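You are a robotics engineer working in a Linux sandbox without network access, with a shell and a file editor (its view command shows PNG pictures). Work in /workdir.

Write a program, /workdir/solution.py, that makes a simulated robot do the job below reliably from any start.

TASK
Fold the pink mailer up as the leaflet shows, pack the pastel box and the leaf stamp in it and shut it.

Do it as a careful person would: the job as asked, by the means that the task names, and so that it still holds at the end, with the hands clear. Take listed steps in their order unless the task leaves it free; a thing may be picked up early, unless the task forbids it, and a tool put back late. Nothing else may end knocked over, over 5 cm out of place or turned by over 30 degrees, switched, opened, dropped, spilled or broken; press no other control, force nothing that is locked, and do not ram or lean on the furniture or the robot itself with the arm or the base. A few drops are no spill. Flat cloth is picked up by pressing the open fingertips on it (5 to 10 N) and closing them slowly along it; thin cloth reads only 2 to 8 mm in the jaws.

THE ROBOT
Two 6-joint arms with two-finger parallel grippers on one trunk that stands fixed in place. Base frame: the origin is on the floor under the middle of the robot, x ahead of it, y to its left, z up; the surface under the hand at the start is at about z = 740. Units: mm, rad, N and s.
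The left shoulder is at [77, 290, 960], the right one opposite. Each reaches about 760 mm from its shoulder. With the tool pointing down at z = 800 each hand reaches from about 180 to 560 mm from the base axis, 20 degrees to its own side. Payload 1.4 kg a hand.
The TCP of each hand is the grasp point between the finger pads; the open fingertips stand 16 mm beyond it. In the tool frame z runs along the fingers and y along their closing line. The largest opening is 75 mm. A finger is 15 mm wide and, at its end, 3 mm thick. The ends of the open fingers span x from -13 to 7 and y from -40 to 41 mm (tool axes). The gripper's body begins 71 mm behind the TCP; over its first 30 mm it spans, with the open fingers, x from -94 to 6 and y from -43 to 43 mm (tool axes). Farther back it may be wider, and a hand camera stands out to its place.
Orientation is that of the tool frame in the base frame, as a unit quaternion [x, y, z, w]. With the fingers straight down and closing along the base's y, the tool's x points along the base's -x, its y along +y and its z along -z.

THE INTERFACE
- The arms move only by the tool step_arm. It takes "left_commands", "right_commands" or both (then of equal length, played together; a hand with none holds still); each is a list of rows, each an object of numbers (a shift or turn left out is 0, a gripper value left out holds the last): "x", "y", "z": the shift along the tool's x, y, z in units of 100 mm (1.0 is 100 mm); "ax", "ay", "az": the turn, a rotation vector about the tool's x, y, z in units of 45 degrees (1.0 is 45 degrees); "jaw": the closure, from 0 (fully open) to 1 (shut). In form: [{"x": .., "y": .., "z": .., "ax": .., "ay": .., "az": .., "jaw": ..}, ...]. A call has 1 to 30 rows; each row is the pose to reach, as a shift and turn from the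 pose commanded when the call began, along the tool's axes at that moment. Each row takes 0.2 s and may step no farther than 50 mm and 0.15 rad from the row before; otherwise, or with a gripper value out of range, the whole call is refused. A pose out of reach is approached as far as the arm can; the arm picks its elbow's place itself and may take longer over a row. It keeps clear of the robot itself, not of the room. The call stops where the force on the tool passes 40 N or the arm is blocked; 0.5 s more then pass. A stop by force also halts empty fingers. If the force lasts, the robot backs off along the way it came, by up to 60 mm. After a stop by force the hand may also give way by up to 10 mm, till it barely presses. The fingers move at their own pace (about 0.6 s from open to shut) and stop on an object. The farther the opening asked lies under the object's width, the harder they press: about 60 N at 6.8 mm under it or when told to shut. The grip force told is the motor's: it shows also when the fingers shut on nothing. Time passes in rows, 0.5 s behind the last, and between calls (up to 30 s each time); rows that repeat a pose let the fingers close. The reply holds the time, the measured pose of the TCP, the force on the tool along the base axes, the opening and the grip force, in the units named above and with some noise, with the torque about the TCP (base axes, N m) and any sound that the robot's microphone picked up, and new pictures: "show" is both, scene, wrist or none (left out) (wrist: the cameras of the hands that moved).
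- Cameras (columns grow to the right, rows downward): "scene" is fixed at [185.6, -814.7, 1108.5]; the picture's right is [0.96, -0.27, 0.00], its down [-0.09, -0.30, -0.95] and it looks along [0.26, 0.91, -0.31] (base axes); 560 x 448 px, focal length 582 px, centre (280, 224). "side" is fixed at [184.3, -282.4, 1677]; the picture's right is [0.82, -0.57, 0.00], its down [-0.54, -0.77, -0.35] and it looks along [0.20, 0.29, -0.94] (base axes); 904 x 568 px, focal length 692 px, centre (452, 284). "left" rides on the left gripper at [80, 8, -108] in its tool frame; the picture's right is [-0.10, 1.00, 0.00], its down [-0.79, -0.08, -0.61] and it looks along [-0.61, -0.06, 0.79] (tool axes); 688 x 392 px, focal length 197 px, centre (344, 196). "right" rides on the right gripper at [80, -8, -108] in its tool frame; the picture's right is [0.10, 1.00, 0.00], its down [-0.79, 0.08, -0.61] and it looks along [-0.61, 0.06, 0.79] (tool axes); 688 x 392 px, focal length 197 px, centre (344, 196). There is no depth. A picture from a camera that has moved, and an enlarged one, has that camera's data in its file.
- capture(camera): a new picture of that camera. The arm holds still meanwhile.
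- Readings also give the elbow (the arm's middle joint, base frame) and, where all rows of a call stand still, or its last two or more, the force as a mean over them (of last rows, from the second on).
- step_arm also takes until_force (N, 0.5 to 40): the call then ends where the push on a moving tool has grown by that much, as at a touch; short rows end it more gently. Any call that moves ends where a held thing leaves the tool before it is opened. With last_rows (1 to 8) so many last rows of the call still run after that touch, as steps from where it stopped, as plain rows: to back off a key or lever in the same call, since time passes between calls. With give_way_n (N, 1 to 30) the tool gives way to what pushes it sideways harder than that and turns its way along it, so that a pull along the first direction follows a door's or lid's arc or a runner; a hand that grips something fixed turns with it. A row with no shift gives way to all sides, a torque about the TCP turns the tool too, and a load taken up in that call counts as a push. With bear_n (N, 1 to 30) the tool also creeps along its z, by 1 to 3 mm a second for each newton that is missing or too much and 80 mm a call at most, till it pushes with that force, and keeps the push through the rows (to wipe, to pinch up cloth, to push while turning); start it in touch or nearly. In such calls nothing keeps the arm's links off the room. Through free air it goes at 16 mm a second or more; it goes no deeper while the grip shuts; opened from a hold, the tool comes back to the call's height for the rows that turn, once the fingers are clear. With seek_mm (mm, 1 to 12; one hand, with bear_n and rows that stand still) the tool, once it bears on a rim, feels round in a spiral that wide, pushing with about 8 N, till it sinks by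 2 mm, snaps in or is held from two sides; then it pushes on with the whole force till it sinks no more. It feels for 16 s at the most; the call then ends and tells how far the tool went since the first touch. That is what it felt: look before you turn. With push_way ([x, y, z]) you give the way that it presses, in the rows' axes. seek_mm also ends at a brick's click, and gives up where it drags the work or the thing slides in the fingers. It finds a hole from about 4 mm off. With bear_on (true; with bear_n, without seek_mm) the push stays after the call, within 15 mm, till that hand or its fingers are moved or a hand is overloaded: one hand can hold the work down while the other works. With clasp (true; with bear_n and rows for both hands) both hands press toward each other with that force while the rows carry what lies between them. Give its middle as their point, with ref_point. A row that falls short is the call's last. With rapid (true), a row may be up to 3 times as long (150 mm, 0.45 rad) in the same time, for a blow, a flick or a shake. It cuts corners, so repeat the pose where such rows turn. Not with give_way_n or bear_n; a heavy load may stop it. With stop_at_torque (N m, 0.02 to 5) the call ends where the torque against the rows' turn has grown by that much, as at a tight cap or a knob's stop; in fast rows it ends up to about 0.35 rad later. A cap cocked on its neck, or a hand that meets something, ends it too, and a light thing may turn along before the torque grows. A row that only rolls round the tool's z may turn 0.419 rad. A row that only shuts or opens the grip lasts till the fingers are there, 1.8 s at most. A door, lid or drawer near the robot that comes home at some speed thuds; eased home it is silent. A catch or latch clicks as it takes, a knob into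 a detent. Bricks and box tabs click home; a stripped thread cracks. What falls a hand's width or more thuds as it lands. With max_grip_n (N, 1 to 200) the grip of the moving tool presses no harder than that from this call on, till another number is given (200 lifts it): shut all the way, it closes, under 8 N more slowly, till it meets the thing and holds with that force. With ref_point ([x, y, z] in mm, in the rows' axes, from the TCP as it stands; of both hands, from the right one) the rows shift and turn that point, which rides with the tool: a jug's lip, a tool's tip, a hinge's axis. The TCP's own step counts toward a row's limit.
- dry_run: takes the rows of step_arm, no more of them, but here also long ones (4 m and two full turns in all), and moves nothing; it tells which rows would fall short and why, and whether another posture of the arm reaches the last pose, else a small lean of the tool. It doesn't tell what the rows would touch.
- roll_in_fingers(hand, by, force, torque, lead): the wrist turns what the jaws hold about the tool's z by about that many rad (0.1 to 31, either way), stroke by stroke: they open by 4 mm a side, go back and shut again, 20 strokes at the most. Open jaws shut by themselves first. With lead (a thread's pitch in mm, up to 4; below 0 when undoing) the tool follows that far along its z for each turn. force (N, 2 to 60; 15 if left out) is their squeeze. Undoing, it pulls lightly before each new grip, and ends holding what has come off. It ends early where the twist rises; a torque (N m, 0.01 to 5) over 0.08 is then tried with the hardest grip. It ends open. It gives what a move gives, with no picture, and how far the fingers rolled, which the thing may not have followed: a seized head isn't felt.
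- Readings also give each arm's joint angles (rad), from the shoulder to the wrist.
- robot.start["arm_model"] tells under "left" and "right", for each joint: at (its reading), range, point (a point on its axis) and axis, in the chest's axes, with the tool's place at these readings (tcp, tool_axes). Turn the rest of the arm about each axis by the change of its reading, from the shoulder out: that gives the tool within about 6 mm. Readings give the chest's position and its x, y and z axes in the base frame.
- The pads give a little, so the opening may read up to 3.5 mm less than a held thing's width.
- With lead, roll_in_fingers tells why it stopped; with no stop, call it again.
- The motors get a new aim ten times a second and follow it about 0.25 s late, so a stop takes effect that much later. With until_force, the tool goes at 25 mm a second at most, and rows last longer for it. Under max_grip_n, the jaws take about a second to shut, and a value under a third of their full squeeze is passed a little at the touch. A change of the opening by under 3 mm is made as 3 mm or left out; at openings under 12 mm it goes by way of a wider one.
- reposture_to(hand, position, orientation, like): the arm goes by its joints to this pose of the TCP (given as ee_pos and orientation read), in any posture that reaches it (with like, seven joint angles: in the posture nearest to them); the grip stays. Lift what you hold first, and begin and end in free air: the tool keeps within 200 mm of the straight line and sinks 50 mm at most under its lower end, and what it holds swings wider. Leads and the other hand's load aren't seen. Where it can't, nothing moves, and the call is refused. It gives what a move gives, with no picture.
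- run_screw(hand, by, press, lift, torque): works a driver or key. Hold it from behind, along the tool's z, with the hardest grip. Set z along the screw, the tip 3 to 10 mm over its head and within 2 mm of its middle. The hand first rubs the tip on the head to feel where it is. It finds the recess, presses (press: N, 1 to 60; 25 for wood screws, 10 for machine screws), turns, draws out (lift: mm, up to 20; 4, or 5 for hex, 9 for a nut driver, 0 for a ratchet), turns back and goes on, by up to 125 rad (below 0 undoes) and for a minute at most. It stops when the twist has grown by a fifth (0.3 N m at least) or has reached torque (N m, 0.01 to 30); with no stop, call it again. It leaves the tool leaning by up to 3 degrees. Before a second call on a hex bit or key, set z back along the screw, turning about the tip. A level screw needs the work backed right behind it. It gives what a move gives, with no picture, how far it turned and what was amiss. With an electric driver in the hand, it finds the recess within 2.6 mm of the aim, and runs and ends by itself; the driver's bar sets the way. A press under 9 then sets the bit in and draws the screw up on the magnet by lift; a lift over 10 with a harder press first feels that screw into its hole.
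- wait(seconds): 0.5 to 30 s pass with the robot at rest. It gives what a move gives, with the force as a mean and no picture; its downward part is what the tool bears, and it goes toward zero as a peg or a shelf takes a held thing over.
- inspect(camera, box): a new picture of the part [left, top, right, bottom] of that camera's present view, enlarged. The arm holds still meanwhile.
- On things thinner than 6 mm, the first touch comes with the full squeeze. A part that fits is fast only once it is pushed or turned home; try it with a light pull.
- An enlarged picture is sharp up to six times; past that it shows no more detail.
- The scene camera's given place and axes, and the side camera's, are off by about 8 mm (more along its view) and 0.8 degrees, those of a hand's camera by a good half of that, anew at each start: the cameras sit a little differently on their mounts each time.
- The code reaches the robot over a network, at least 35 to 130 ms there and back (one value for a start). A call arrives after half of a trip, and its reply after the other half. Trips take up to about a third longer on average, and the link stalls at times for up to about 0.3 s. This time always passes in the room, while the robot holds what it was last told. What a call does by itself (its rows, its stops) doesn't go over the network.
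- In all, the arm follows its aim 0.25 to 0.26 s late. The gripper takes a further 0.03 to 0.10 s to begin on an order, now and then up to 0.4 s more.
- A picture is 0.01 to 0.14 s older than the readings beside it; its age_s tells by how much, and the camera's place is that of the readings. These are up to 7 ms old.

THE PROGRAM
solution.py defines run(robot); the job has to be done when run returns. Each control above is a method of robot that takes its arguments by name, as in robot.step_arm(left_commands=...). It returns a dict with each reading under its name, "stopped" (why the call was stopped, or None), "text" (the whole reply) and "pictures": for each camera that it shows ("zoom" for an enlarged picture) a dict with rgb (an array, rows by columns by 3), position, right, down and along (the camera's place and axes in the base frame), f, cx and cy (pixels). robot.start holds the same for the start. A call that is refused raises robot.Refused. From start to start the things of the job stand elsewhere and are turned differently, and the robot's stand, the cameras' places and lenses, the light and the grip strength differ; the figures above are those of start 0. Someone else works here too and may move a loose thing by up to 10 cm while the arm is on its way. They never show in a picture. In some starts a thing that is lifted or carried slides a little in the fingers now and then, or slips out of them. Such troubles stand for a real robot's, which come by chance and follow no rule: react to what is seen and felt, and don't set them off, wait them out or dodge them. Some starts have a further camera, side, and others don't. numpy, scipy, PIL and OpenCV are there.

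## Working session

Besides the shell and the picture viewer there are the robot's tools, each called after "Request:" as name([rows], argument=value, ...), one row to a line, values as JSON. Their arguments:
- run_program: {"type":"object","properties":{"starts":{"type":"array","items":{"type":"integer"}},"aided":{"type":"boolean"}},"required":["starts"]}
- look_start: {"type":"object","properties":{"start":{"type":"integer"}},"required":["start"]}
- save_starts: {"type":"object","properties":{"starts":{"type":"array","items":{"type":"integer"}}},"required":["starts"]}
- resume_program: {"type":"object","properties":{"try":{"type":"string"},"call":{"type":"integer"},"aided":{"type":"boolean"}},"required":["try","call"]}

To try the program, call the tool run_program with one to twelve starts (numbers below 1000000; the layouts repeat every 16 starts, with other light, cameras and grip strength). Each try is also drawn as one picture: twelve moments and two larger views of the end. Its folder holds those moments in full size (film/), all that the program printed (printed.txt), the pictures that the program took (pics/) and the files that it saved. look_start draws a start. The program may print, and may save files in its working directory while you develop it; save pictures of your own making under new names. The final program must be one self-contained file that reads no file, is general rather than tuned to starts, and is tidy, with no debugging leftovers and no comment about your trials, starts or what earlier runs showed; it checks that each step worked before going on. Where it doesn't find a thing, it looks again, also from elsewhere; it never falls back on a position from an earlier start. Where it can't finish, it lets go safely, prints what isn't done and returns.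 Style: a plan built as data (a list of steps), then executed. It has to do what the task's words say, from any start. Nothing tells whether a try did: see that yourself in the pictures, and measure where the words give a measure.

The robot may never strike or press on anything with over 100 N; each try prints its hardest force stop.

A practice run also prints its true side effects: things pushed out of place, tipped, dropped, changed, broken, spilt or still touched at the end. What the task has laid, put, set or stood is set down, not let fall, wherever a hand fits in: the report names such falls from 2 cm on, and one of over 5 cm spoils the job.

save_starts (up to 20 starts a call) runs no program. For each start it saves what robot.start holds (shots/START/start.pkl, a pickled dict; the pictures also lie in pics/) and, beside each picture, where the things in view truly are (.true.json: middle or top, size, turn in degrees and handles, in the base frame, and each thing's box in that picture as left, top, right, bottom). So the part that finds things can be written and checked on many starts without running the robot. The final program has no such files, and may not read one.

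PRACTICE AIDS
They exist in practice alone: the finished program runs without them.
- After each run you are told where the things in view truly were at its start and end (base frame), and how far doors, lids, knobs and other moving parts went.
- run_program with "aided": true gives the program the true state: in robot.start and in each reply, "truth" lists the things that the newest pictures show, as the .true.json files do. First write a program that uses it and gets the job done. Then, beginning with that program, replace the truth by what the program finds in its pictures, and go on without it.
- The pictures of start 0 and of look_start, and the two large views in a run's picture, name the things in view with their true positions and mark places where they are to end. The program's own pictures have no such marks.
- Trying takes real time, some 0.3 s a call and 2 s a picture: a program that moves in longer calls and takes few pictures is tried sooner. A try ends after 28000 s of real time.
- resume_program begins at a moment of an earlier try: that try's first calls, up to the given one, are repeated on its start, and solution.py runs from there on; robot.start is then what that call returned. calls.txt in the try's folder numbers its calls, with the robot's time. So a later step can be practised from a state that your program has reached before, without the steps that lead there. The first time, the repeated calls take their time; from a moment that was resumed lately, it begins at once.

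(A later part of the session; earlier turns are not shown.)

```bash
cd /workdir; cat dev/a_geom.py dev/b_arm.py
```

```text
import math
from contextlib import suppress
from dataclasses import astuple, dataclass, replace
from functools import partial

import cv2
import numpy as np
from scipy.optimize import least_squares
from scipy.spatial.transform import Rotation

# ----------------------------------------------------------------------------------------------
# Geometry (mm; angles in degrees unless they are joint angles)
# ----------------------------------------------------------------------------------------------
DEG = math.pi / 180
TABLE = 740.0
DOWN = np.diag([-1.0, 1.0, -1.0])
SIDE = {"left": 1, "right": -1}
OTHER = {"left": "right", "right": "left"}
UP, ZERO = np.array([0.0, 0.0, 1.0]), np.zeros(3)


def vec(*values):
    return np.array(values, float)


def unit(v):
    return v / (np.linalg.norm(v, axis=-1, keepdims=True) + 1e-12)


def rot(v):
    """Rotation matrix of a rotation vector (rad)."""
    return cv2.Rodrigues(np.asarray(v, float))[0]


def rotvec(R):
    return Rotation.from_matrix(R).as_rotvec()


def rx(a):
    c, s = math.cos(a), math.sin(a)
    return np.array([[1, 0, 0], [0, c, -s], [0, s, c]])


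def ry(a):
    c, s = math.cos(a), math.sin(a)
    return np.array([[c, 0, s], [0, 1, 0], [-s, 0, c]])


def rz(a):
    c, s = math.cos(a), math.sin(a)
    return np.array([[c, -s, 0], [s, c, 0], [0, 0, 1]])


def attitude(roll=0.0, ahead=0.0, left=0.0):
    """Tool axes: fingers down, their flared side turned `roll` to the left of straight ahead,
    then tilted so that the tips point `ahead` degrees forward and `left` degrees to the left."""
    return rot(vec(left, -ahead, 0) * DEG) @ rz(roll * DEG) @ DOWN


def table_of(keys, *columns):
    """A function that reads each column at a key, in between its rows too."""
    return lambda key: [float(np.interp(key, keys, column)) for column in columns]


class Trouble(Exception):
    """A step cannot be finished."""


# ----------------------------------------------------------------------------------------------
# Arms
# ----------------------------------------------------------------------------------------------
WRIST_TO_TCP = vec(44, 0, 166.8)
TCP_TO_TIP = vec(-1, 0, 16)
TIP_CORNER = vec(5.2, 0, 15.7)      # the corner of the shut fingers that their camera sees
JOINT_LOW = vec(-2.58, -1.53, 0.05, -1.535, 0.04, -2.055)
JOINT_HIGH = vec(3.0, 2.05, 3.05, 1.535, 3.1, 2.055)
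PLAY = vec(0.2, 0.08, 0.08, 0.05, 0.1, 0.07) * DEG
FRICTION = vec(0.3, 0.95, 0.8, 0.55, 0.55, 0.5) * DEG
STIFFNESS = vec(80, 80, 80, 11, 10, 10)     # N m per rad
DECK_FRONT, DECK_TOP = 150, 895             # the deck that the arms stand on
BULGES = np.array([(86, 0, -137, 30), (-45, 0, -183, 58), (6, 43, -95, 14), (6, -43, -95, 14)])   # from the tips; radius
LENS = {"left": (vec(79.8, 7.8, -108.3), rot([-0.49557, -0.54752, 1.6019])),
        "right": (vec(79.8, -7.8, -108.3), rot([-0.53341, -0.48375, 1.41611]))}


def forward(side, q):
    """TCP pose at the joint angles q."""
    turn, pitch = rz(-side * q[0]), ry(q[1] + q[2] + q[3])
    wrist = rx(-side * (q[4] - math.pi / 2)) @ rz(-side * q[5])
    p = (vec(20, 0, 0) + ry(q[1]) @ vec(0, 0, 264) + ry(q[1] + q[2]) @ vec(-60, 0, 245)
         + pitch @ (vec(0, 0, 73.5) + wrist @ WRIST_TO_TCP))
    return vec(60, 300 * side, 960) + turn @ p, turn @ pitch @ wrist


def inverse(side, p, R):
    """Joint angles of a TCP pose. Beyond the arm's length, the elbow comes out overstretched."""
    w = p - R @ WRIST_TO_TCP - vec(60, 300 * side, 960)
    heading = math.atan2(w[1], w[0])
    M = rz(-heading) @ R
    pitch = math.atan2(M[0, 2], M[2, 2]) % (2 * math.pi)
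    r, z = math.hypot(w[0], w[1]) - 20 - 73.5 * math.sin(pitch), w[2] - 73.5 * math.cos(pitch)
    fore = math.hypot(60, 245)
    c = (r * r + z * z - 264 ** 2 - fore ** 2) / (2 * 264 * fore)
    bend = math.acos(np.clip(c, -1, 0.99)) - 7 * max(c - 0.99, 0)
    shoulder = math.atan2(r, z) - math.atan2(fore * math.sin(bend), 264 + fore * c)
    elbow = bend + math.atan2(60, 245)
    return vec(-side * heading, shoulder, elbow, pitch - shoulder - elbow,
               math.pi / 2 + side * math.asin(np.clip(M[1, 2], -1, 1)),
               -side * math.atan2(M[1, 0], M[1, 1]))


def strain(side, q, point, force):
    """How far the joints must be commanded beyond q for a point of the tool to push with `force`."""
    def place(q):
        p, R = forward(side, q)
        return p + R @ point
    if not force.any():
        return np.zeros(6)
    return np.array([(place(q + 1e-3 * e) - place(q)) @ force for e in np.eye(6)]) / STIFFNESS


def tip_depth(R, opening=0.0):
    """How far the lowest point of the fingertips lies under their middle."""
    return 5.0 * abs(R[2, 0]) + (1.5 + opening / 2) * abs(R[2, 1]) + 1 - abs(R[2, 2])


def sag(q):
    """How much gravity loads each joint, as a share of the shoulder's full load."""
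    upper, fore, hand = math.sin(q[1]), math.sin(q[1] + q[2] - 0.24), math.sin(q[1] + q[2] + q[3])
    return vec(0, 0.8 * upper + 0.45 * fore + 0.12 * hand, 0.45 * fore + 0.12 * hand, 0.24 * hand, 0, 0)


@dataclass
class Aim:
    """A waypoint of a hand. What is left out stays as it was."""
    p: np.ndarray = None        # the end of the working finger's pad
    R: np.ndarray = None
    gap: float = None           # between the pads
    push: np.ndarray = None     # N, at p
    finger: float = None        # which one works: -1 or 1 along the tool's y, 0 for their middle
    shut: bool = None           # the jaws squeeze what keeps them `gap` apart

    def after(self, last):
        aim = Aim(*(old if new is None else new for old, new in zip(astuple(last), astuple(self))))
        if self.p is None:
            aim.p = last.p + last.R[:, 1] * (aim.finger - last.finger) * last.gap / 2
        return aim

    def middle(self):
        return self.p - self.R[:, 1] * self.finger * self.gap / 2

    def towards(self, other, t):
        """The aim a share t of the way to another one."""
        start = Aim(finger=other.finger).after(self)
        p, gap, push, finger = (a + t * (b - a) for a, b in (
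            (start.p, other.p), (self.gap, other.gap), (self.push, other.push), (self.finger, other.finger)))
        R = self.R @ rot(t * rotvec(self.R.T @ other.R))
        return Aim(p + R[:, 1] * (finger - other.finger) * gap / 2, R, gap, push, finger, other.shut)


class Arm:
    """One arm. Poses are those of the middle of the fingertips, as they truly stand.

    `errors` holds what the readings leave out: joint offsets (6), the shift (3) and tilt (2) of
    the arm's foot, the shift (3) and turn (3) of the camera on its mount, and the joints' sag."""

    SPREAD = np.r_[[3.0] * 6, 8, 8, 4, 0.4, 0.4, [4.0] * 3, [0.5] * 3, 0.6]

    def __init__(self, name):
        self.name, self.side = name, SIDE[name]
        self.errors = np.zeros(18)
        self.friction = FRICTION.copy()
        self.droop = np.zeros(6)
        self.way = np.zeros(6)       # the way each joint last moved, -1 to 1
        self.trim = np.zeros(6)      # extra joint command found by settling
        self.q = self.sent = self.aim = self.wanted = None

    def foot(self, errors):
        tilt = rot(vec(errors[9], errors[10], 0) * DEG)
        base = vec(60, 300 * self.side, 919)
        return base - tilt @ base + errors[6:9], tilt

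    def tip_at(self, q, way, errors):
        p, R = forward(self.side, q + (errors[:6] + errors[17] * sag(q)) * DEG - PLAY * way)
        shift, tilt = self.foot(errors)
        return shift + tilt @ (p + R @ TCP_TO_TIP), tilt @ R

    def lens_at(self, q, way, errors):
        p, R = self.tip_at(q, way, errors)
        place, axes = LENS[self.name]
        return p + R @ (place - TCP_TO_TIP + errors[11:14]), R @ rot(errors[14:17] * DEG) @ axes

    def tip(self):
        return self.tip_at(self.q, self.way, self.errors)

    def joints_for(self, p, R):
        shift, tilt = self.foot(self.errors)
        q = inverse(self.side, tilt.T @ (p - R @ TCP_TO_TIP - shift), tilt.T @ R)
        q = q - self.errors[:6] * DEG
        return q - self.errors[17] * sag(q) * DEG

    def margins(self, p, R):
        """How far (rad, or mm / 200) a pose is from each joint limit and from the robot's deck."""
        q, parts = self.joints_for(p, R), p + BULGES[:, :3] @ R.T
        outside = np.maximum(parts[:, 0] - DECK_FRONT, 0), np.maximum(parts[:, 2] - DECK_TOP, 0)
        return np.r_[q - JOINT_LOW, JOINT_HIGH - q, q[2] - 0.45, (np.hypot(*outside) - BULGES[:, 3]) / 200]

    def room(self, p, R):
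        return self.margins(p, R).min()

    def eased(self, aim):
        """The aim, with the tool turned as little as it takes to leave the arm room."""
        def lack(turn):
            turned = replace(aim, R=rot(turn) @ aim.R)
            return 0.03 - self.margins(turned.middle(), turned.R)
        turn = ZERO
        for _ in range(14):
            now = lack(turn)
            if now.max() < 0.003:
                return replace(aim, R=rot(turn) @ aim.R)
            slopes = np.array([now - lack(turn + 0.01 * e) for e in np.eye(3)]).T[now > 0] / 0.01
            step = np.linalg.solve(slopes.T @ slopes + 0.02 * np.eye(3), slopes.T @ now[now > 0])
            turn = turn + step * min(1, 0.06 / (np.linalg.norm(step) + 1e-9))
        raise Trouble(f"the {self.name} hand cannot reach {np.round(aim.p)}")

    def read(self, reply):
        q = np.delete(np.array(reply[self.name + "_joint angles"], float), 2)
        self.q, self.width = q, reply[self.name + "_gripper_width"]
        self.force = np.array(reply[self.name + "_ft_force"], float)

    def command(self, aim):
        """The row to send for an aim: it leads each joint by its friction and by the push."""
        eased = self.eased(aim)
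        q = self.joints_for(eased.middle(), eased.R)
        step = (q - self.wanted) / (0.12 * DEG)
        way = np.clip(self.way + step, -1, 1)
        self.trim *= np.exp(-np.abs(step) / 30) * (np.abs(way - self.way) < 0.5)
        self.way, self.wanted, self.aim = way, q, aim
        return self.lead()

    def lead(self):
        aim = self.aim
        q = (self.wanted + self.way * (self.friction + PLAY) + self.droop + self.trim
             + strain(self.side, self.wanted, TCP_TO_TIP + vec(0, aim.finger * aim.gap / 2, 0), aim.push))
        return *forward(self.side, np.clip(q, JOINT_LOW, JOINT_HIGH)), 0.0 if aim.shut else aim.gap

    def lag(self):
        return self.wanted + self.way * PLAY - self.q

    def felt(self):
        """The force that the working finger exerts, from how far the joints are held back."""
        point = TCP_TO_TIP + vec(0, self.aim.finger * self.aim.gap / 2, 0)
        give = np.array([strain(self.side, self.q, point, e) for e in np.eye(3)]).T
        return self.aim.push + np.linalg.lstsq(give / FRICTION[:, None],
                                               (self.lag() + self.trim) / FRICTION, rcond=None)[0]

    def learn_friction(self, ways, lags):
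        """Correct the lead from how far the joints lagged after moves in free air."""
        for j in range(6):
            A = np.c_[ways[:, j], np.ones(len(ways))]
            more, bias = np.linalg.solve(A.T @ A + np.eye(2), A.T @ lags[:, j])
            self.friction[j] += more
            self.droop[j] += bias

    def correct(self, errors):
        """Take on new errors: the same joint angles now mean another pose."""
        self.errors = errors
        self.aim = Aim(*self.tip_at(self.wanted, np.zeros(6), self.errors), finger=0).after(self.aim)


class Rig:
    """Both arms and the cameras."""

    def __init__(self, robot):
        self.robot = robot
        self.arms = {name: Arm(name) for name in SIDE}
        self.clicks = 0
        self.take(robot.start)
        for arm in self.arms.values():
            arm.aim = Aim(*arm.tip(), arm.width, np.zeros(3), 0, False)

    def call(self, control, **arguments):
        try:
            reply = getattr(self.robot, control)(**arguments)
        except self.robot.Refused as refusal:
            raise Trouble(f"{control} was refused: {refusal}")
        self.clicks += sum("click" in line for line in reply.get("text", "").splitlines() if "heard" in line)
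        return reply

    def take(self, reply):
        self.reply = reply
        for arm in self.arms.values():
            arm.read(reply)
        return reply

    def anchor(self, name, aim=None):
        """Go to an aim by the joints, which also makes the commanded pose known."""
        arm = self.arms[name]
        arm.aim = (aim or Aim(*arm.tip(), push=np.zeros(3), finger=0)).after(arm.aim)
        arm.wanted = arm.joints_for(arm.aim.middle(), arm.aim.R)
        arm.way, arm.trim = np.zeros(6), np.zeros(6)
        arm.sent = p, R = arm.lead()[:2]
        self.take(self.call("reposture_to", hand=name, position=p.tolist(),
                            orientation=Rotation.from_matrix(R).as_quat().tolist(),
                            like=np.insert(arm.wanted, 2, 0.0).tolist()))

    def move(self, paths, speed=30.0, hold=0, **options):
        """Run each hand through its aims, at `speed` mm a row. Two hands pass theirs together."""
        paths = {n: p if isinstance(p, list) else [p] for n, p in paths.items()}
        rows = {n: [] for n in paths}
        legs = max(len(p) for p in paths.values())
        for leg in range(legs):
            ends = {n: (self.arms[n].aim, (p[leg] if leg < len(p) else Aim()).after(self.arms[n].aim))
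                    for n, p in paths.items()}
            count = math.ceil(max(max(np.linalg.norm(b.middle() - a.middle()) / speed,
                                      np.linalg.norm(rotvec(a.R.T @ b.R)) / min(0.1, speed * 0.012),
                                      np.linalg.norm(b.push - a.push) / 4, 1) for a, b in ends.values()))
            shares = list(np.arange(1, count + 1) / count)
            if leg == legs - 1 and speed > 12:
                shares[-1:] = [1 - 0.45 / count, 1 - 0.15 / count, 1.0]
            for n, (a, b) in ends.items():
                rows[n] += [self.arms[n].command(a.towards(b, t)) for t in shares]
        return self.play({n: r + r[-1:] * hold for n, r in rows.items()}, **options)

    def play(self, rows, **options):
        """Send commanded TCP poses, halving steps that are too long for one row."""
        k, last = 0, {n: self.arms[n].sent for n in rows}
        while k < len(next(iter(rows.values()))):
            turns = {n: rotvec(last[n][1].T @ rows[n][k][1]) for n in rows}
            if any(np.linalg.norm(rows[n][k][0] - last[n][0]) > 48
                   or np.linalg.norm(turns[n]) > 0.145 for n in rows):
                for n in rows:
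                    rows[n].insert(k, ((last[n][0] + rows[n][k][0]) / 2,
                                       last[n][1] @ rot(turns[n] / 2), rows[n][k][2]))
            else:
                last, k = {n: rows[n][k] for n in rows}, k + 1
        size = math.ceil(k / math.ceil(k / 30))
        for first in range(0, k, size):
            commands = {}
            for n in rows:
                (p0, R0), part = self.arms[n].sent, rows[n][first:first + size]
                commands[n + "_commands"] = [
                    dict(zip(("x", "y", "z", "ax", "ay", "az", "jaw"),
                             map(float, (*(R0.T @ (p - p0) / 100), *(rotvec(R0.T @ R) / (45 * DEG)),
                                         np.clip(1 - opening / 75, 0, 1)))))
                    for p, R, opening in part]
                self.arms[n].sent = part[-1][:2]
            reply = self.take(self.call("step_arm", **commands, **options))
            if reply["stopped"] or "out of reach" in reply["text"]:
                raise Trouble(reply["stopped"] or "a pose is out of reach")
        return self.reply

    def wait(self, seconds):
        self.take(self.call("wait", seconds=seconds))

    def miss(self, name):
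        arm = self.arms[name]
        return arm.tip()[0] - arm.aim.middle()

    def settle(self, *names, within=0.8):
        """In free air, take out what is left between the wanted and the measured joint angles."""
        for _ in range(4):
            late = [self.arms[n] for n in names if np.linalg.norm(self.miss(n)) > within]
            if not late:
                return
            for arm in late:
                lag = arm.lag()
                off = np.abs(lag) > 0.07 * DEG
                back = off & (lag * arm.way < 0)
                arm.trim = np.where(back, -np.sign(lag) * 0.15 * arm.friction,
                                    arm.trim + off * np.clip(lag, -DEG, DEG))
                arm.way = np.where(back, np.sign(lag), arm.way)
            self.play({arm.name: [arm.lead()] for arm in late})
```

```bash
cd /workdir; cat dev/c_pic.py dev/d_flat.py dev/e_model.py
```

```text
# ----------------------------------------------------------------------------------------------
# Pictures
# ----------------------------------------------------------------------------------------------
PINK, GREEN = vec(0.35, 0.0), vec(-0.13, -0.21)     # log(R/G), log(B/G) in neutral light


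def sample(image, xy):
    return cv2.remap(image, xy[..., 0].astype(np.float32), xy[..., 1].astype(np.float32),
                     cv2.INTER_LINEAR, borderMode=cv2.BORDER_CONSTANT, borderValue=0)


def chroma(rgb):
    logs = np.log(rgb + 4)
    return logs[..., [0, 2]] - logs[..., 1:2]


def colour_cast(rgb):
    """The shift of chroma that best explains a picture as pink card on the green top."""
    smooth = cv2.GaussianBlur(rgb.astype(np.float32), (0, 0), 1.2)
    ab = chroma(smooth)[(smooth.max(-1) > 50) & (smooth.max(-1) < 245)]
    counts = np.histogram2d(ab[:, 0], ab[:, 1], 200, [[-1, 1], [-1, 1]])[0].astype(np.float32)
    counts = cv2.GaussianBlur(counts, (0, 0), 1.5)
    shifts = np.stack(np.meshgrid(np.arange(-0.2, 0.3, 0.005), np.arange(-0.2, 0.2, 0.005)), -1)
    score = np.prod([sample(counts, (shifts + c)[..., ::-1] * 100 + 99.5) + 1
                     for c in (PINK, GREEN)], axis=0)
    return shifts.reshape(-1, 2)[score.argmax()]


class Picture:
    """A picture with its camera's pose, and masks of what is pink card and green top."""

    def __init__(self, data, cast, camera):
        self.camera, self.rgb, self.joints = camera, data["rgb"], None
        self.p = np.array(data["position"], float)
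        U, _, V = np.linalg.svd(np.array([data["right"], data["down"], data["along"]], float).T)
        self.R, self.f, self.c = U @ V, data["f"], vec(data["cx"], data["cy"]) - 0.5
        self.smooth = cv2.GaussianBlur(self.rgb.astype(np.float32), (0, 0), 0.7)
        self.smooth *= np.exp(-vec(cast[0], 0, cast[1])).astype(np.float32)
        self.ab, self.light = chroma(self.smooth), self.smooth.max(-1)
        a, b = self.ab[..., 0], self.ab[..., 1]
        self.pink = (a > 0.2) & (a < 0.8) & (np.abs(b) < 0.14) & (self.light > 35)
        self.green = (a < -0.02) & (a > -0.3) & (b < -0.09) & (b > -0.35) & (self.light > 20)
        self.ground = self.pink | self.green

    def project(self, X, p=None, R=None):
        Y = (X - (self.p if p is None else p)) @ (self.R if R is None else R)
        return self.c + self.f * Y[..., :2] / np.maximum(Y[..., 2:], 1)

    def on_plane(self, xy, z):
        rays = np.concatenate([(xy - self.c) / self.f, np.ones(xy.shape[:-1] + (1,))], -1) @ self.R.T
        return self.p + rays * ((z - self.p[2]) / rays[..., 2:])

    def from_above(self, image, corner, size, step, z):
        """`image` laid on the plane at height z: rows go along x and columns along y."""
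        x, y = np.meshgrid(corner[0] + step * np.arange(size[0]),
                           corner[1] + step * np.arange(size[1]), indexing="ij")
        X = np.stack([x, y, np.full_like(x, z, float)], -1)
        xy = np.where(((X - self.p) @ self.R[:, 2] > 5)[..., None], self.project(X), -9)
        return sample(image.astype(np.float32), np.clip(xy, -9, 3000))

    def rims(self, xy, normal, reach, card=True):
        """Along each normal, the offset (px) of the nearest step from pink card out to the green
        top, or else from anything else out to either of them."""
        t = np.arange(-reach - 3, reach + 3.01, 0.5)
        line = np.clip(xy[:, None] + normal[:, None] * t[None, :, None], -9, 3000)
        if card:
            inner, outer, level = self.pink, self.green, self.smooth[..., 0] - 1.05 * self.smooth[..., 1]
        else:
            inner, outer = ~self.ground, self.ground
            level = cv2.GaussianBlur(inner.astype(np.float32), (0, 0), 1.0)
        inner, outer, level = (sample(m.astype(np.float32), line) for m in (inner, outer, level))
        slope, t = level[:, 5:-7] - level[:, 7:-5], t[6:-6]
        score = slope * ((inner[:, :-12] > 0.5) & (outer[:, 12:] > 0.5)) * (1 - 0.5 * np.abs(t) / (reach + 1))
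        return peak(score, slope, t)

    def cover(self, body, scale=1):
        """The mask of what a body covers in this picture, `scale` times as fine."""
        mask = np.zeros(np.multiply(self.light.shape, scale), np.uint8)
        for shift, axes, outline, height in body.slabs():
            low, high = (np.int32(8 * scale * np.clip(self.project(
                shift + outline @ axes[:, :2].T + z * axes[:, 2]), -3000, 3000)) for z in (0, height))
            for face in [low, high, *np.stack([low, np.roll(low, 1, 0), np.roll(high, 1, 0), high], 1)]:
                cv2.fillPoly(mask, [face], 1, shift=3)
        return mask


def peak(score, curve, t):
    """Per row: where (in t) the score is highest, refined on the curve, and whether it is > 0."""
    i, k = np.arange(len(score)), score.argmax(1)
    before, after = curve[i, np.maximum(k - 1, 0)], curve[i, np.minimum(k + 1, len(t) - 1)]
    bend = np.minimum(before - 2 * curve[i, k] + after, -1e-6)
    return t[k] + (t[1] - t[0]) * np.clip(0.5 * (before - after) / bend, -1, 1), score[i, k] > 0


def along_edges(outline, step=4.0, spare=1.5):
    """Points along a closed outline, with the direction of their edge."""
    points, ways = [], []
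    for a, b in zip(outline, np.roll(outline, -1, 0)):
        length = np.linalg.norm(b - a)
        if length > 2 * spare + 1:
            n = max(1, int(length / step))
            for t in (np.arange(n) + 0.5) / n:
                points.append(a + (b - a) * (spare + t * (length - 2 * spare)) / length)
                ways.append((b - a) / length)
    return np.array(points), np.array(ways)


def fit_outline(pictures, make, start, spread, card=True, reaches=(10, 6, 4, 3, 3)):
    """The numbers x for which the body make(x) has the outline seen in the pictures, starting
    from `start`, which is good to about `spread`. Also gives how many outline points agree."""
    x, agree = np.array(start, float), 0
    for reach in reaches:
        body = make(x)
        X, way = body.edges()
        matches = []
        for picture in pictures:
            xy = picture.project(X)
            normal = unit(picture.project(X + way) - xy) @ [[0, -1], [1, 0]]
            mask = picture.cover(body, 3)
            free = [(sample(mask, 3 * np.clip(xy[:, None] + k * normal[:, None] * vec(0.8, 2, 3.5)[:, None],
                                              -9, 3000)) == 0).all(1) for k in (1, -1)]
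            normal[free[1]] *= -1
            index = np.flatnonzero((free[0] ^ free[1]) & ((X - picture.p) @ picture.R[:, 2] > 30))
            if len(index):
                offset, seen = picture.rims(xy[index], normal[index], reach, card)
                index, offset = index[seen], offset[seen]
                matches.append((picture, index, normal[index], (xy[index] * normal[index]).sum(1) + offset))
        if sum(len(match[1]) for match in matches) < 12:
            return x, 0

        def gaps(x):
            X = make(x).edges()[0]
            return np.concatenate([(p.project(X[i]) * n).sum(1) - found for p, i, n, found in matches])

        r = gaps(x)
        J = np.array([gaps(x + 0.05 * e) - r for e in np.eye(len(x))]).T / 0.05
        prior, change = np.diag(4 / np.square(spread)), np.zeros(len(x))
        for _ in range(5):
            weight = 1 / (1 + ((r + J @ change) / max(0.8, reach / 4)) ** 2)
            change = -np.linalg.solve(J.T @ (J * weight[:, None]) + prior,
                                      J.T @ (weight * r) + prior @ (x - start))
        x, agree = x + change, int((np.abs(r + J @ change) < 1.5).sum())
    return x, agree


def best_match(votes, step, outline, turns, ring):
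    """Score, map cell and turn at which an outline has the most votes in it and the fewest in a
    ring round it."""
    half = int((np.linalg.norm(outline, axis=1).max() + ring) / step) + 1
    best = (-1.0, (0, 0), 0.0)
    for turn in turns:
        shape = np.zeros((2 * half + 1,) * 2, np.float32)
        corners = outline @ rz(turn * DEG)[:2, :2].T / step + half
        cv2.fillPoly(shape, [np.int32(np.round(corners[:, ::-1]))], 1)
        wider = cv2.dilate(shape, np.ones((2 * round(ring / step) + 1,) * 2))
        score = cv2.filter2D(votes, -1, 2 * shape - wider, borderType=cv2.BORDER_CONSTANT) / wider.sum()
        if score.max() > best[0]:
            best = score.max(), np.unravel_index(score.argmax(), score.shape), turn
    return best


# ----------------------------------------------------------------------------------------------
# The flat blank: finding it, and calibrating the cameras and the arms on its outline
# ----------------------------------------------------------------------------------------------
# The mailer's frame: origin on the table under the middle of its floor, u to the lid, v to the left.
CARD = 3.0
HALF_OUTLINE = [
    (-101.7, 0), (-103.2, 5.5), (-107.2, 9.5), (-112.5, 11), (-112.5, 85.6), (-110.7, 85.6),
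    (-109, 108), (-95, 133), (-58, 133), (-54.8, 130), (-54.8, 92), (-53, 92), (-53, 150.3),
    (-49, 150.3), (-46, 215.7), (-9.5, 215.7), (-8, 218.5), (8, 218.5), (9.5, 215.7), (46, 215.7),
    (49, 150.3), (53, 150.3), (53, 92), (54.8, 92), (54.8, 130), (58, 133), (95, 133), (109, 108),
    (110.7, 85.6), (112.7, 85.6), (112.7, 78), (115, 78), (116.5, 88), (122, 100), (131, 110),
    (143, 120), (157.5, 129.5), (188, 129.5), (206, 78), (212.7, 78), (212.7, 73), (245, 73),
    (253.5, 71.3), (260.7, 66.5), (265.5, 59.4), (267.2, 51)]
OUTLINE = np.array(HALF_OUTLINE + [(u, -v) for u, v in HALF_OUTLINE[:0:-1]])
RIM, RIM_WAY = along_edges(OUTLINE)
MAP_CORNER, MAP_STEP, MAP_SIZE = vec(-100, -700), 4.0, (300, 350)


def find_blank(pictures, near=None):
    """Rough pose (x, y, turn) of the flat blank, and the share of it that was seen to fit."""
    votes = sum(p.from_above(p.pink * 1.0 - p.green, MAP_CORNER, MAP_SIZE, MAP_STEP, TABLE + CARD)
                for p in pictures).clip(-1, 1)
    turns = np.arange(-90, 91, 3) if near is None else near[2] + np.arange(-12, 13, 2)
    share, cell, turn = best_match(votes, MAP_STEP, OUTLINE, turns, 20)
    return vec(*(MAP_CORNER + MAP_STEP * np.array(cell)), turn), share


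def fit_camera(picture, pose, reaches=(25, 15, 8, 5, 3, 3)):
    """The camera pose that lays the outline of the flat blank (at `pose`) on the picture.
    Returns place, axes, the weight matrix of the fit and the number of points that agree."""
    turn = rz(pose[2] * DEG)
    X = np.c_[RIM, np.zeros(len(RIM))] @ turn.T + vec(pose[0], pose[1], 0)
    way = np.c_[RIM_WAY, np.zeros(len(RIM))] @ turn.T
    out = np.cross([0, 0, 1], way)
    p, R = picture.p, picture.R
    for reach in reaches:
        X[:, 2] = TABLE + np.where(((p - X) * out).sum(1) > 0, 0.3, CARD - 0.3)
        xy = picture.project(X, p, R)
        normal = unit(picture.project(X + way, p, R) - xy) @ [[0, -1], [1, 0]]
        normal *= np.sign(((picture.project(X + out, p, R) - xy) * normal).sum(1))[:, None]
        offset, seen = picture.rims(xy, normal, reach)
        seen &= (X - p) @ R[:, 2] > 20
        if seen.sum() < 30:
            return p, R, np.zeros((6, 6)), 0
        found = (xy + normal * offset[:, None])[seen]

        def gaps(d):
            return ((picture.project(X[seen], p + d[:3], rot(d[3:] * DEG) @ R) - found)
                    * normal[seen]).sum(1)

        for _ in range(4):
            r = gaps(np.zeros(6))
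            J = np.array([gaps(0.01 * e) - r for e in np.eye(6)]).T / 0.01
            weight = 1 / (1 + (r / max(0.5, reach / 4)) ** 2)
            H = J.T @ (J * weight[:, None])
            d = -np.linalg.solve(H + 0.01 * np.eye(6), J.T @ (weight * r))
            p, R = p + d[:3], rot(d[3:] * DEG) @ R
    return p, R, H, int((np.abs(r) < 1).sum())


def placed(pose):
    """Origin and axes of the mailer's frame at a pose (x, y, turn)."""
    return vec(pose[0], pose[1], TABLE), rz(pose[2] * DEG)


def camera_on_blank(picture, near):
    """The camera's place and axes in the frame of the flat blank, or None."""
    pose, share = find_blank([picture], near)
    if share < 0.2:
        return None
    p, R, weights, agree = fit_camera(picture, pose)
    if agree < 90 or np.linalg.eigvalsh(weights)[0] < (0.1 if picture.camera in SIDE else 0):
        return None
    origin, axes = placed(pose)
    return axes.T @ (p - origin), axes.T @ R


def fingertip_ray(picture, name):
    """The direction (camera axes) of the shut fingers' tip, from an enlarged picture of it over
    the card; None if it isn't clear."""
    axes = LENS[name][1]
    red = cv2.GaussianBlur(picture.smooth[..., 0] - picture.smooth[..., 1], (0, 0), 1.2)
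    card, finger = cv2.dilate(red, np.ones((17, 17))), cv2.erode(red, np.ones((17, 17)))
    dark = (red < 15) | ((finger < 15) & (red < (card + finger) / 2))
    dark = cv2.morphologyEx((dark & ~picture.green).astype(np.uint8), cv2.MORPH_OPEN, np.ones((7, 7)))
    count, labels, stats, _ = cv2.connectedComponentsWithStats(dark)
    if count < 2:
        return None
    y, x = np.nonzero(labels == 1 + stats[1:, cv2.CC_STAT_AREA].argmax())
    rays = np.c_[(np.c_[x, y] - picture.c) / picture.f, np.ones(len(x))] @ axes.T
    outward, across = (rays[:, :2] / rays[:, 2:]).T
    cap = across[outward > outward.max() - 0.012]
    if not 0.02 < np.ptp(cap) < 0.06:
        return None
    return unit(axes.T @ vec(outward.max(), cap.mean(), 1))


def fit_arms(arms, pose, views, rays, touches):
    """Both arms' errors and the blank's pose, from views (hand, joints, way, camera place, axes),
    fingertip rays by hand, and touches on the card (hand, joints, way).
    Returns the pose and each view's misfit at the fingertips (mm)."""
    def errors(x, name):
        return x[3:].reshape(2, -1)[0 if name == "left" else 1]

    def view_gaps(x):
        origin, axes = placed(x[:3])
        rows = []
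        for name, q, way, p, R in views:
            place, lens = LENS[name]
            p0, R0 = arms[name].lens_at(q, way, errors(x, name))
            at_tip = origin + axes @ p - p0 + (axes @ R - R0) @ lens.T @ (TCP_TO_TIP - place)
            rows.append(np.r_[at_tip / 0.5, rotvec(axes @ R @ R0.T) / (0.12 * DEG)])
        return np.array(rows)

    def gaps(x):
        rows = [view_gaps(x).ravel(), x[3:] / np.tile(Arm.SPREAD, 2)]
        for name, ray in rays.items():
            e, (place, lens) = errors(x, name), LENS[name]
            rows.append(np.cross(rot(e[14:17] * DEG) @ lens @ ray, TIP_CORNER - place - e[11:14]) / 0.2)
        for name, q, way in touches:
            p, R = arms[name].tip_at(q, way, errors(x, name))
            rows.append([(p[2] - tip_depth(R) - TABLE - CARD) / 0.15])
        return np.concatenate(rows)

    x = least_squares(gaps, np.r_[pose, arms["left"].errors, arms["right"].errors], max_nfev=8).x
    x = least_squares(gaps, x, loss="soft_l1", f_scale=2.0, max_nfev=15).x
    for name, arm in arms.items():
        arm.correct(errors(x, name))
    return x[:3], 0.5 * np.linalg.norm(view_gaps(x)[:, :3], axis=1)


# ----------------------------------------------------------------------------------------------
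# The mailer as hinged panels
# ----------------------------------------------------------------------------------------------
def mirrored(half):
    return half + [(u, -v) for u, v in half[::-1]]


def list_panels():
    """Name: (parent, a point of the hinge, the way out from it, outline), all as on the flat blank."""
    panels = {
        "floor": (None, (0, 0), (1, 0), mirrored([(-51.6, 88.3), (51.6, 88.3)])),
        "front": ("floor", (-51.6, 0), (-1, 0), mirrored(
            [(-102, 2.5), (-107.2, 9.5), (-112.5, 11), (-112.5, 85.6), (-51.6, 85.6)])),
        "back": ("floor", (51.6, 0), (1, 0), mirrored([(51.6, 85.6), (112.4, 85.6)])),
        "lid": ("back", (112.4, 0), (1, 0), mirrored([(112.4, 78), (212.2, 78)])),
        "tuck": ("lid", (212.2, 0), (1, 0), mirrored(
            [(212.2, 73), (245, 73), (253.5, 71.3), (260.7, 66.5), (265.5, 59.4), (267.2, 51)]))}
    ear = [(54.8, 85), (54.8, 130), (58, 133), (95, 133), (109, 108), (110.7, 85)]
    for hand, s in SIDE.items():
        for name, parent, v, outline in (
                ("front ear", "front", 85, [(-u, v) for u, v in ear]),
                ("back ear", "back", 85, ear),
                ("wing", "lid", 77, [(115, 77), (116.5, 88), (122, 100), (131, 110), (143, 120),
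                                     (157.5, 129.5), (188, 129.5), (206, 77)]),
                ("outer wall", "floor", 88.3, [(-53, 88.3), (-53, 149.3), (53, 149.3), (53, 88.3)]),
                ("wall top", hand + " outer wall", 149.3, [(-49, 149.3), (-49, 156.1), (49, 156.1), (49, 149.3)]),
                ("inner wall", hand + " wall top", 156.1, [(-49, 156.1), (-46, 215.7), (-9.5, 215.7), (-8, 218.5),
                                                           (8, 218.5), (9.5, 215.7), (46, 215.7), (49, 156.1)])):
            panels[f"{hand} {name}"] = (parent, (np.mean(outline, 0)[0], s * v), (0, s),
                                        [(u, s * v) for u, v in outline])
    return {name: (*panel[:3], np.array(panel[3], float)) for name, panel in panels.items()}


PANELS = list_panels()
PANEL_EDGES = {name: along_edges(panel[3], 5.0) for name, panel in PANELS.items()}


class Mailer:
    """Where the mailer stands (x, y, turn) and how far each panel is folded."""

    def __init__(self, pose, folds=None):
        self.pose = np.array(pose, float)
        self.folds = {name: 0.0 for name in PANELS if name != "floor"} | (folds or {})
        self.origin, self.axes = placed(self.pose)
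        self.frames = {"floor": (self.origin, self.axes)}

    def folded(self, folds):
        return Mailer(self.pose, self.folds | folds)

    def frame(self, name):
        """Shift and turn that take a point of the flat blank to where its panel has it now."""
        if name not in self.frames:
            parent, hinge, out, _ = PANELS[name]
            shift, axes = self.frame(parent)
            pivot, turn = vec(*hinge, CARD / 2), rot(vec(out[1], -out[0], 0) * self.folds[name] * DEG)
            self.frames[name] = shift + axes @ (pivot - turn @ pivot), axes @ turn
        return self.frames[name]

    def at(self, u, v, z, panel="floor"):
        shift, axes = self.frame(panel)
        return shift + axes @ vec(u, v, z)

    def way(self, u, v, z, panel="floor"):
        return self.frame(panel)[1] @ vec(u, v, z)

    def local(self, point):
        return (point - self.origin) @ self.axes

    def turned(self, roll=0.0, ahead=0.0, left=0.0):
        return self.axes @ attitude(roll, ahead, left)

    def slabs(self):
        return [(*self.frame(name), panel[3], CARD) for name, panel in PANELS.items()]

    def edges(self):
        rows = [(shift + points @ axes[:, :2].T + z * axes[:, 2], ways @ axes[:, :2].T)
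                for name, (points, ways) in PANEL_EDGES.items()
                for shift, axes in [self.frame(name)] for z in (0.3, CARD - 0.3)]
        return [np.concatenate(column) for column in zip(*rows)]


def hangs_on(name, hinges):
    return name is not None and (name in hinges or hangs_on(PANELS[name][0], hinges))


def search_pose(pictures, box, loose, reach):
    """The pose within `reach` at which most of the panels that don't hang on a `loose` hinge are
    seen as pink."""
    points = np.concatenate([
        [box.local(box.at(*(0.9 * point + 0.1 * PANELS[name][3].mean(0)), CARD / 2, name)) for point in points[::3]]
        for name, (points, _) in PANEL_EDGES.items() if not hangs_on(name, loose)])
    best = box.pose
    for span, turn, count in ((reach, min(reach / 2, 36), 21), (reach / 7, 4, 9)):
        steps = np.linspace(-1, 1, count)
        shifts = np.stack(np.meshgrid(steps, steps, [0.0]), -1).reshape(-1, 3) * span
        scored = []
        for angle in best[2] + turn * steps[::2]:
            X = (points @ rz(angle * DEG).T + vec(*best[:2], TABLE))[None] + shifts[:, None]
            score = sum(sample(p.pink - 2 * p.green.astype(np.float32), np.clip(p.project(X), -9, 3000)).mean(1)
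                        for p in pictures) / len(pictures)
            score -= 2e-4 * (np.linalg.norm(shifts[:, :2] + best[:2] - box.pose[:2], axis=1) + abs(angle - box.pose[2]))
            scored.append((score.max(), *(best[:2] + shifts[score.argmax(), :2]), angle))
        best = vec(*max(scored)[1:])
    return best


def mismatch(pictures, box):
    """How badly a state of the mailer fits the pictures; only differences count."""
    total = 0.0
    for p in pictures:
        mask = p.cover(box) > 0
        pixel = (np.linalg.norm(box.origin - p.p) / p.f) ** 2
        total += pixel * (0.2 * mask.sum() + 0.8 * p.green[mask].sum() - 1.2 * p.pink[mask].sum())
    return total / len(pictures)


def fit_mailer(pictures, box, choices, reach):
    """The mailer's state from pictures, starting from `box`. `choices` holds lists of folds, of
    each of which one is the case. Gives None unless the result fits well."""
    def refine(box, spreads):
        names = list(spreads)

        def make(x):
            return Mailer(x[:3], box.folds | dict(zip(names, x[3:])))
        x, agree = fit_outline(pictures, make, np.r_[box.pose, [box.folds[n] for n in names]],
                               np.r_[20, 20, 10, list(spreads.values())])
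        return make(x), agree

    loose = {name for options in choices for name in options[0]}
    box = Mailer(search_pose(pictures, box, loose, reach), box.folds)
    for _ in range(2 if choices else 1):
        for options in choices:
            box = min((box.folded(folds) for folds in [{}, *options]), key=lambda other: (
                mismatch(pictures, other) + 0.6 * sum(abs(other.folds[n] - box.folds[n]) for n in options[0])))
        box, agree = refine(box, {n: 6.0 if n in loose else 2.0 for n, angle in box.folds.items()
                                  if n in loose or hangs_on(n, {k for k, a in box.folds.items() if abs(a) > 5})})
    inside = [(p, cv2.erode(p.cover(box), np.ones((5, 5))) > 0) for p in pictures]
    pink, green = (sum(getattr(p, colour)[mask].sum() for p, mask in inside) for colour in ("pink", "green"))
    return box if agree > 60 and green < 0.05 * pink else None
```

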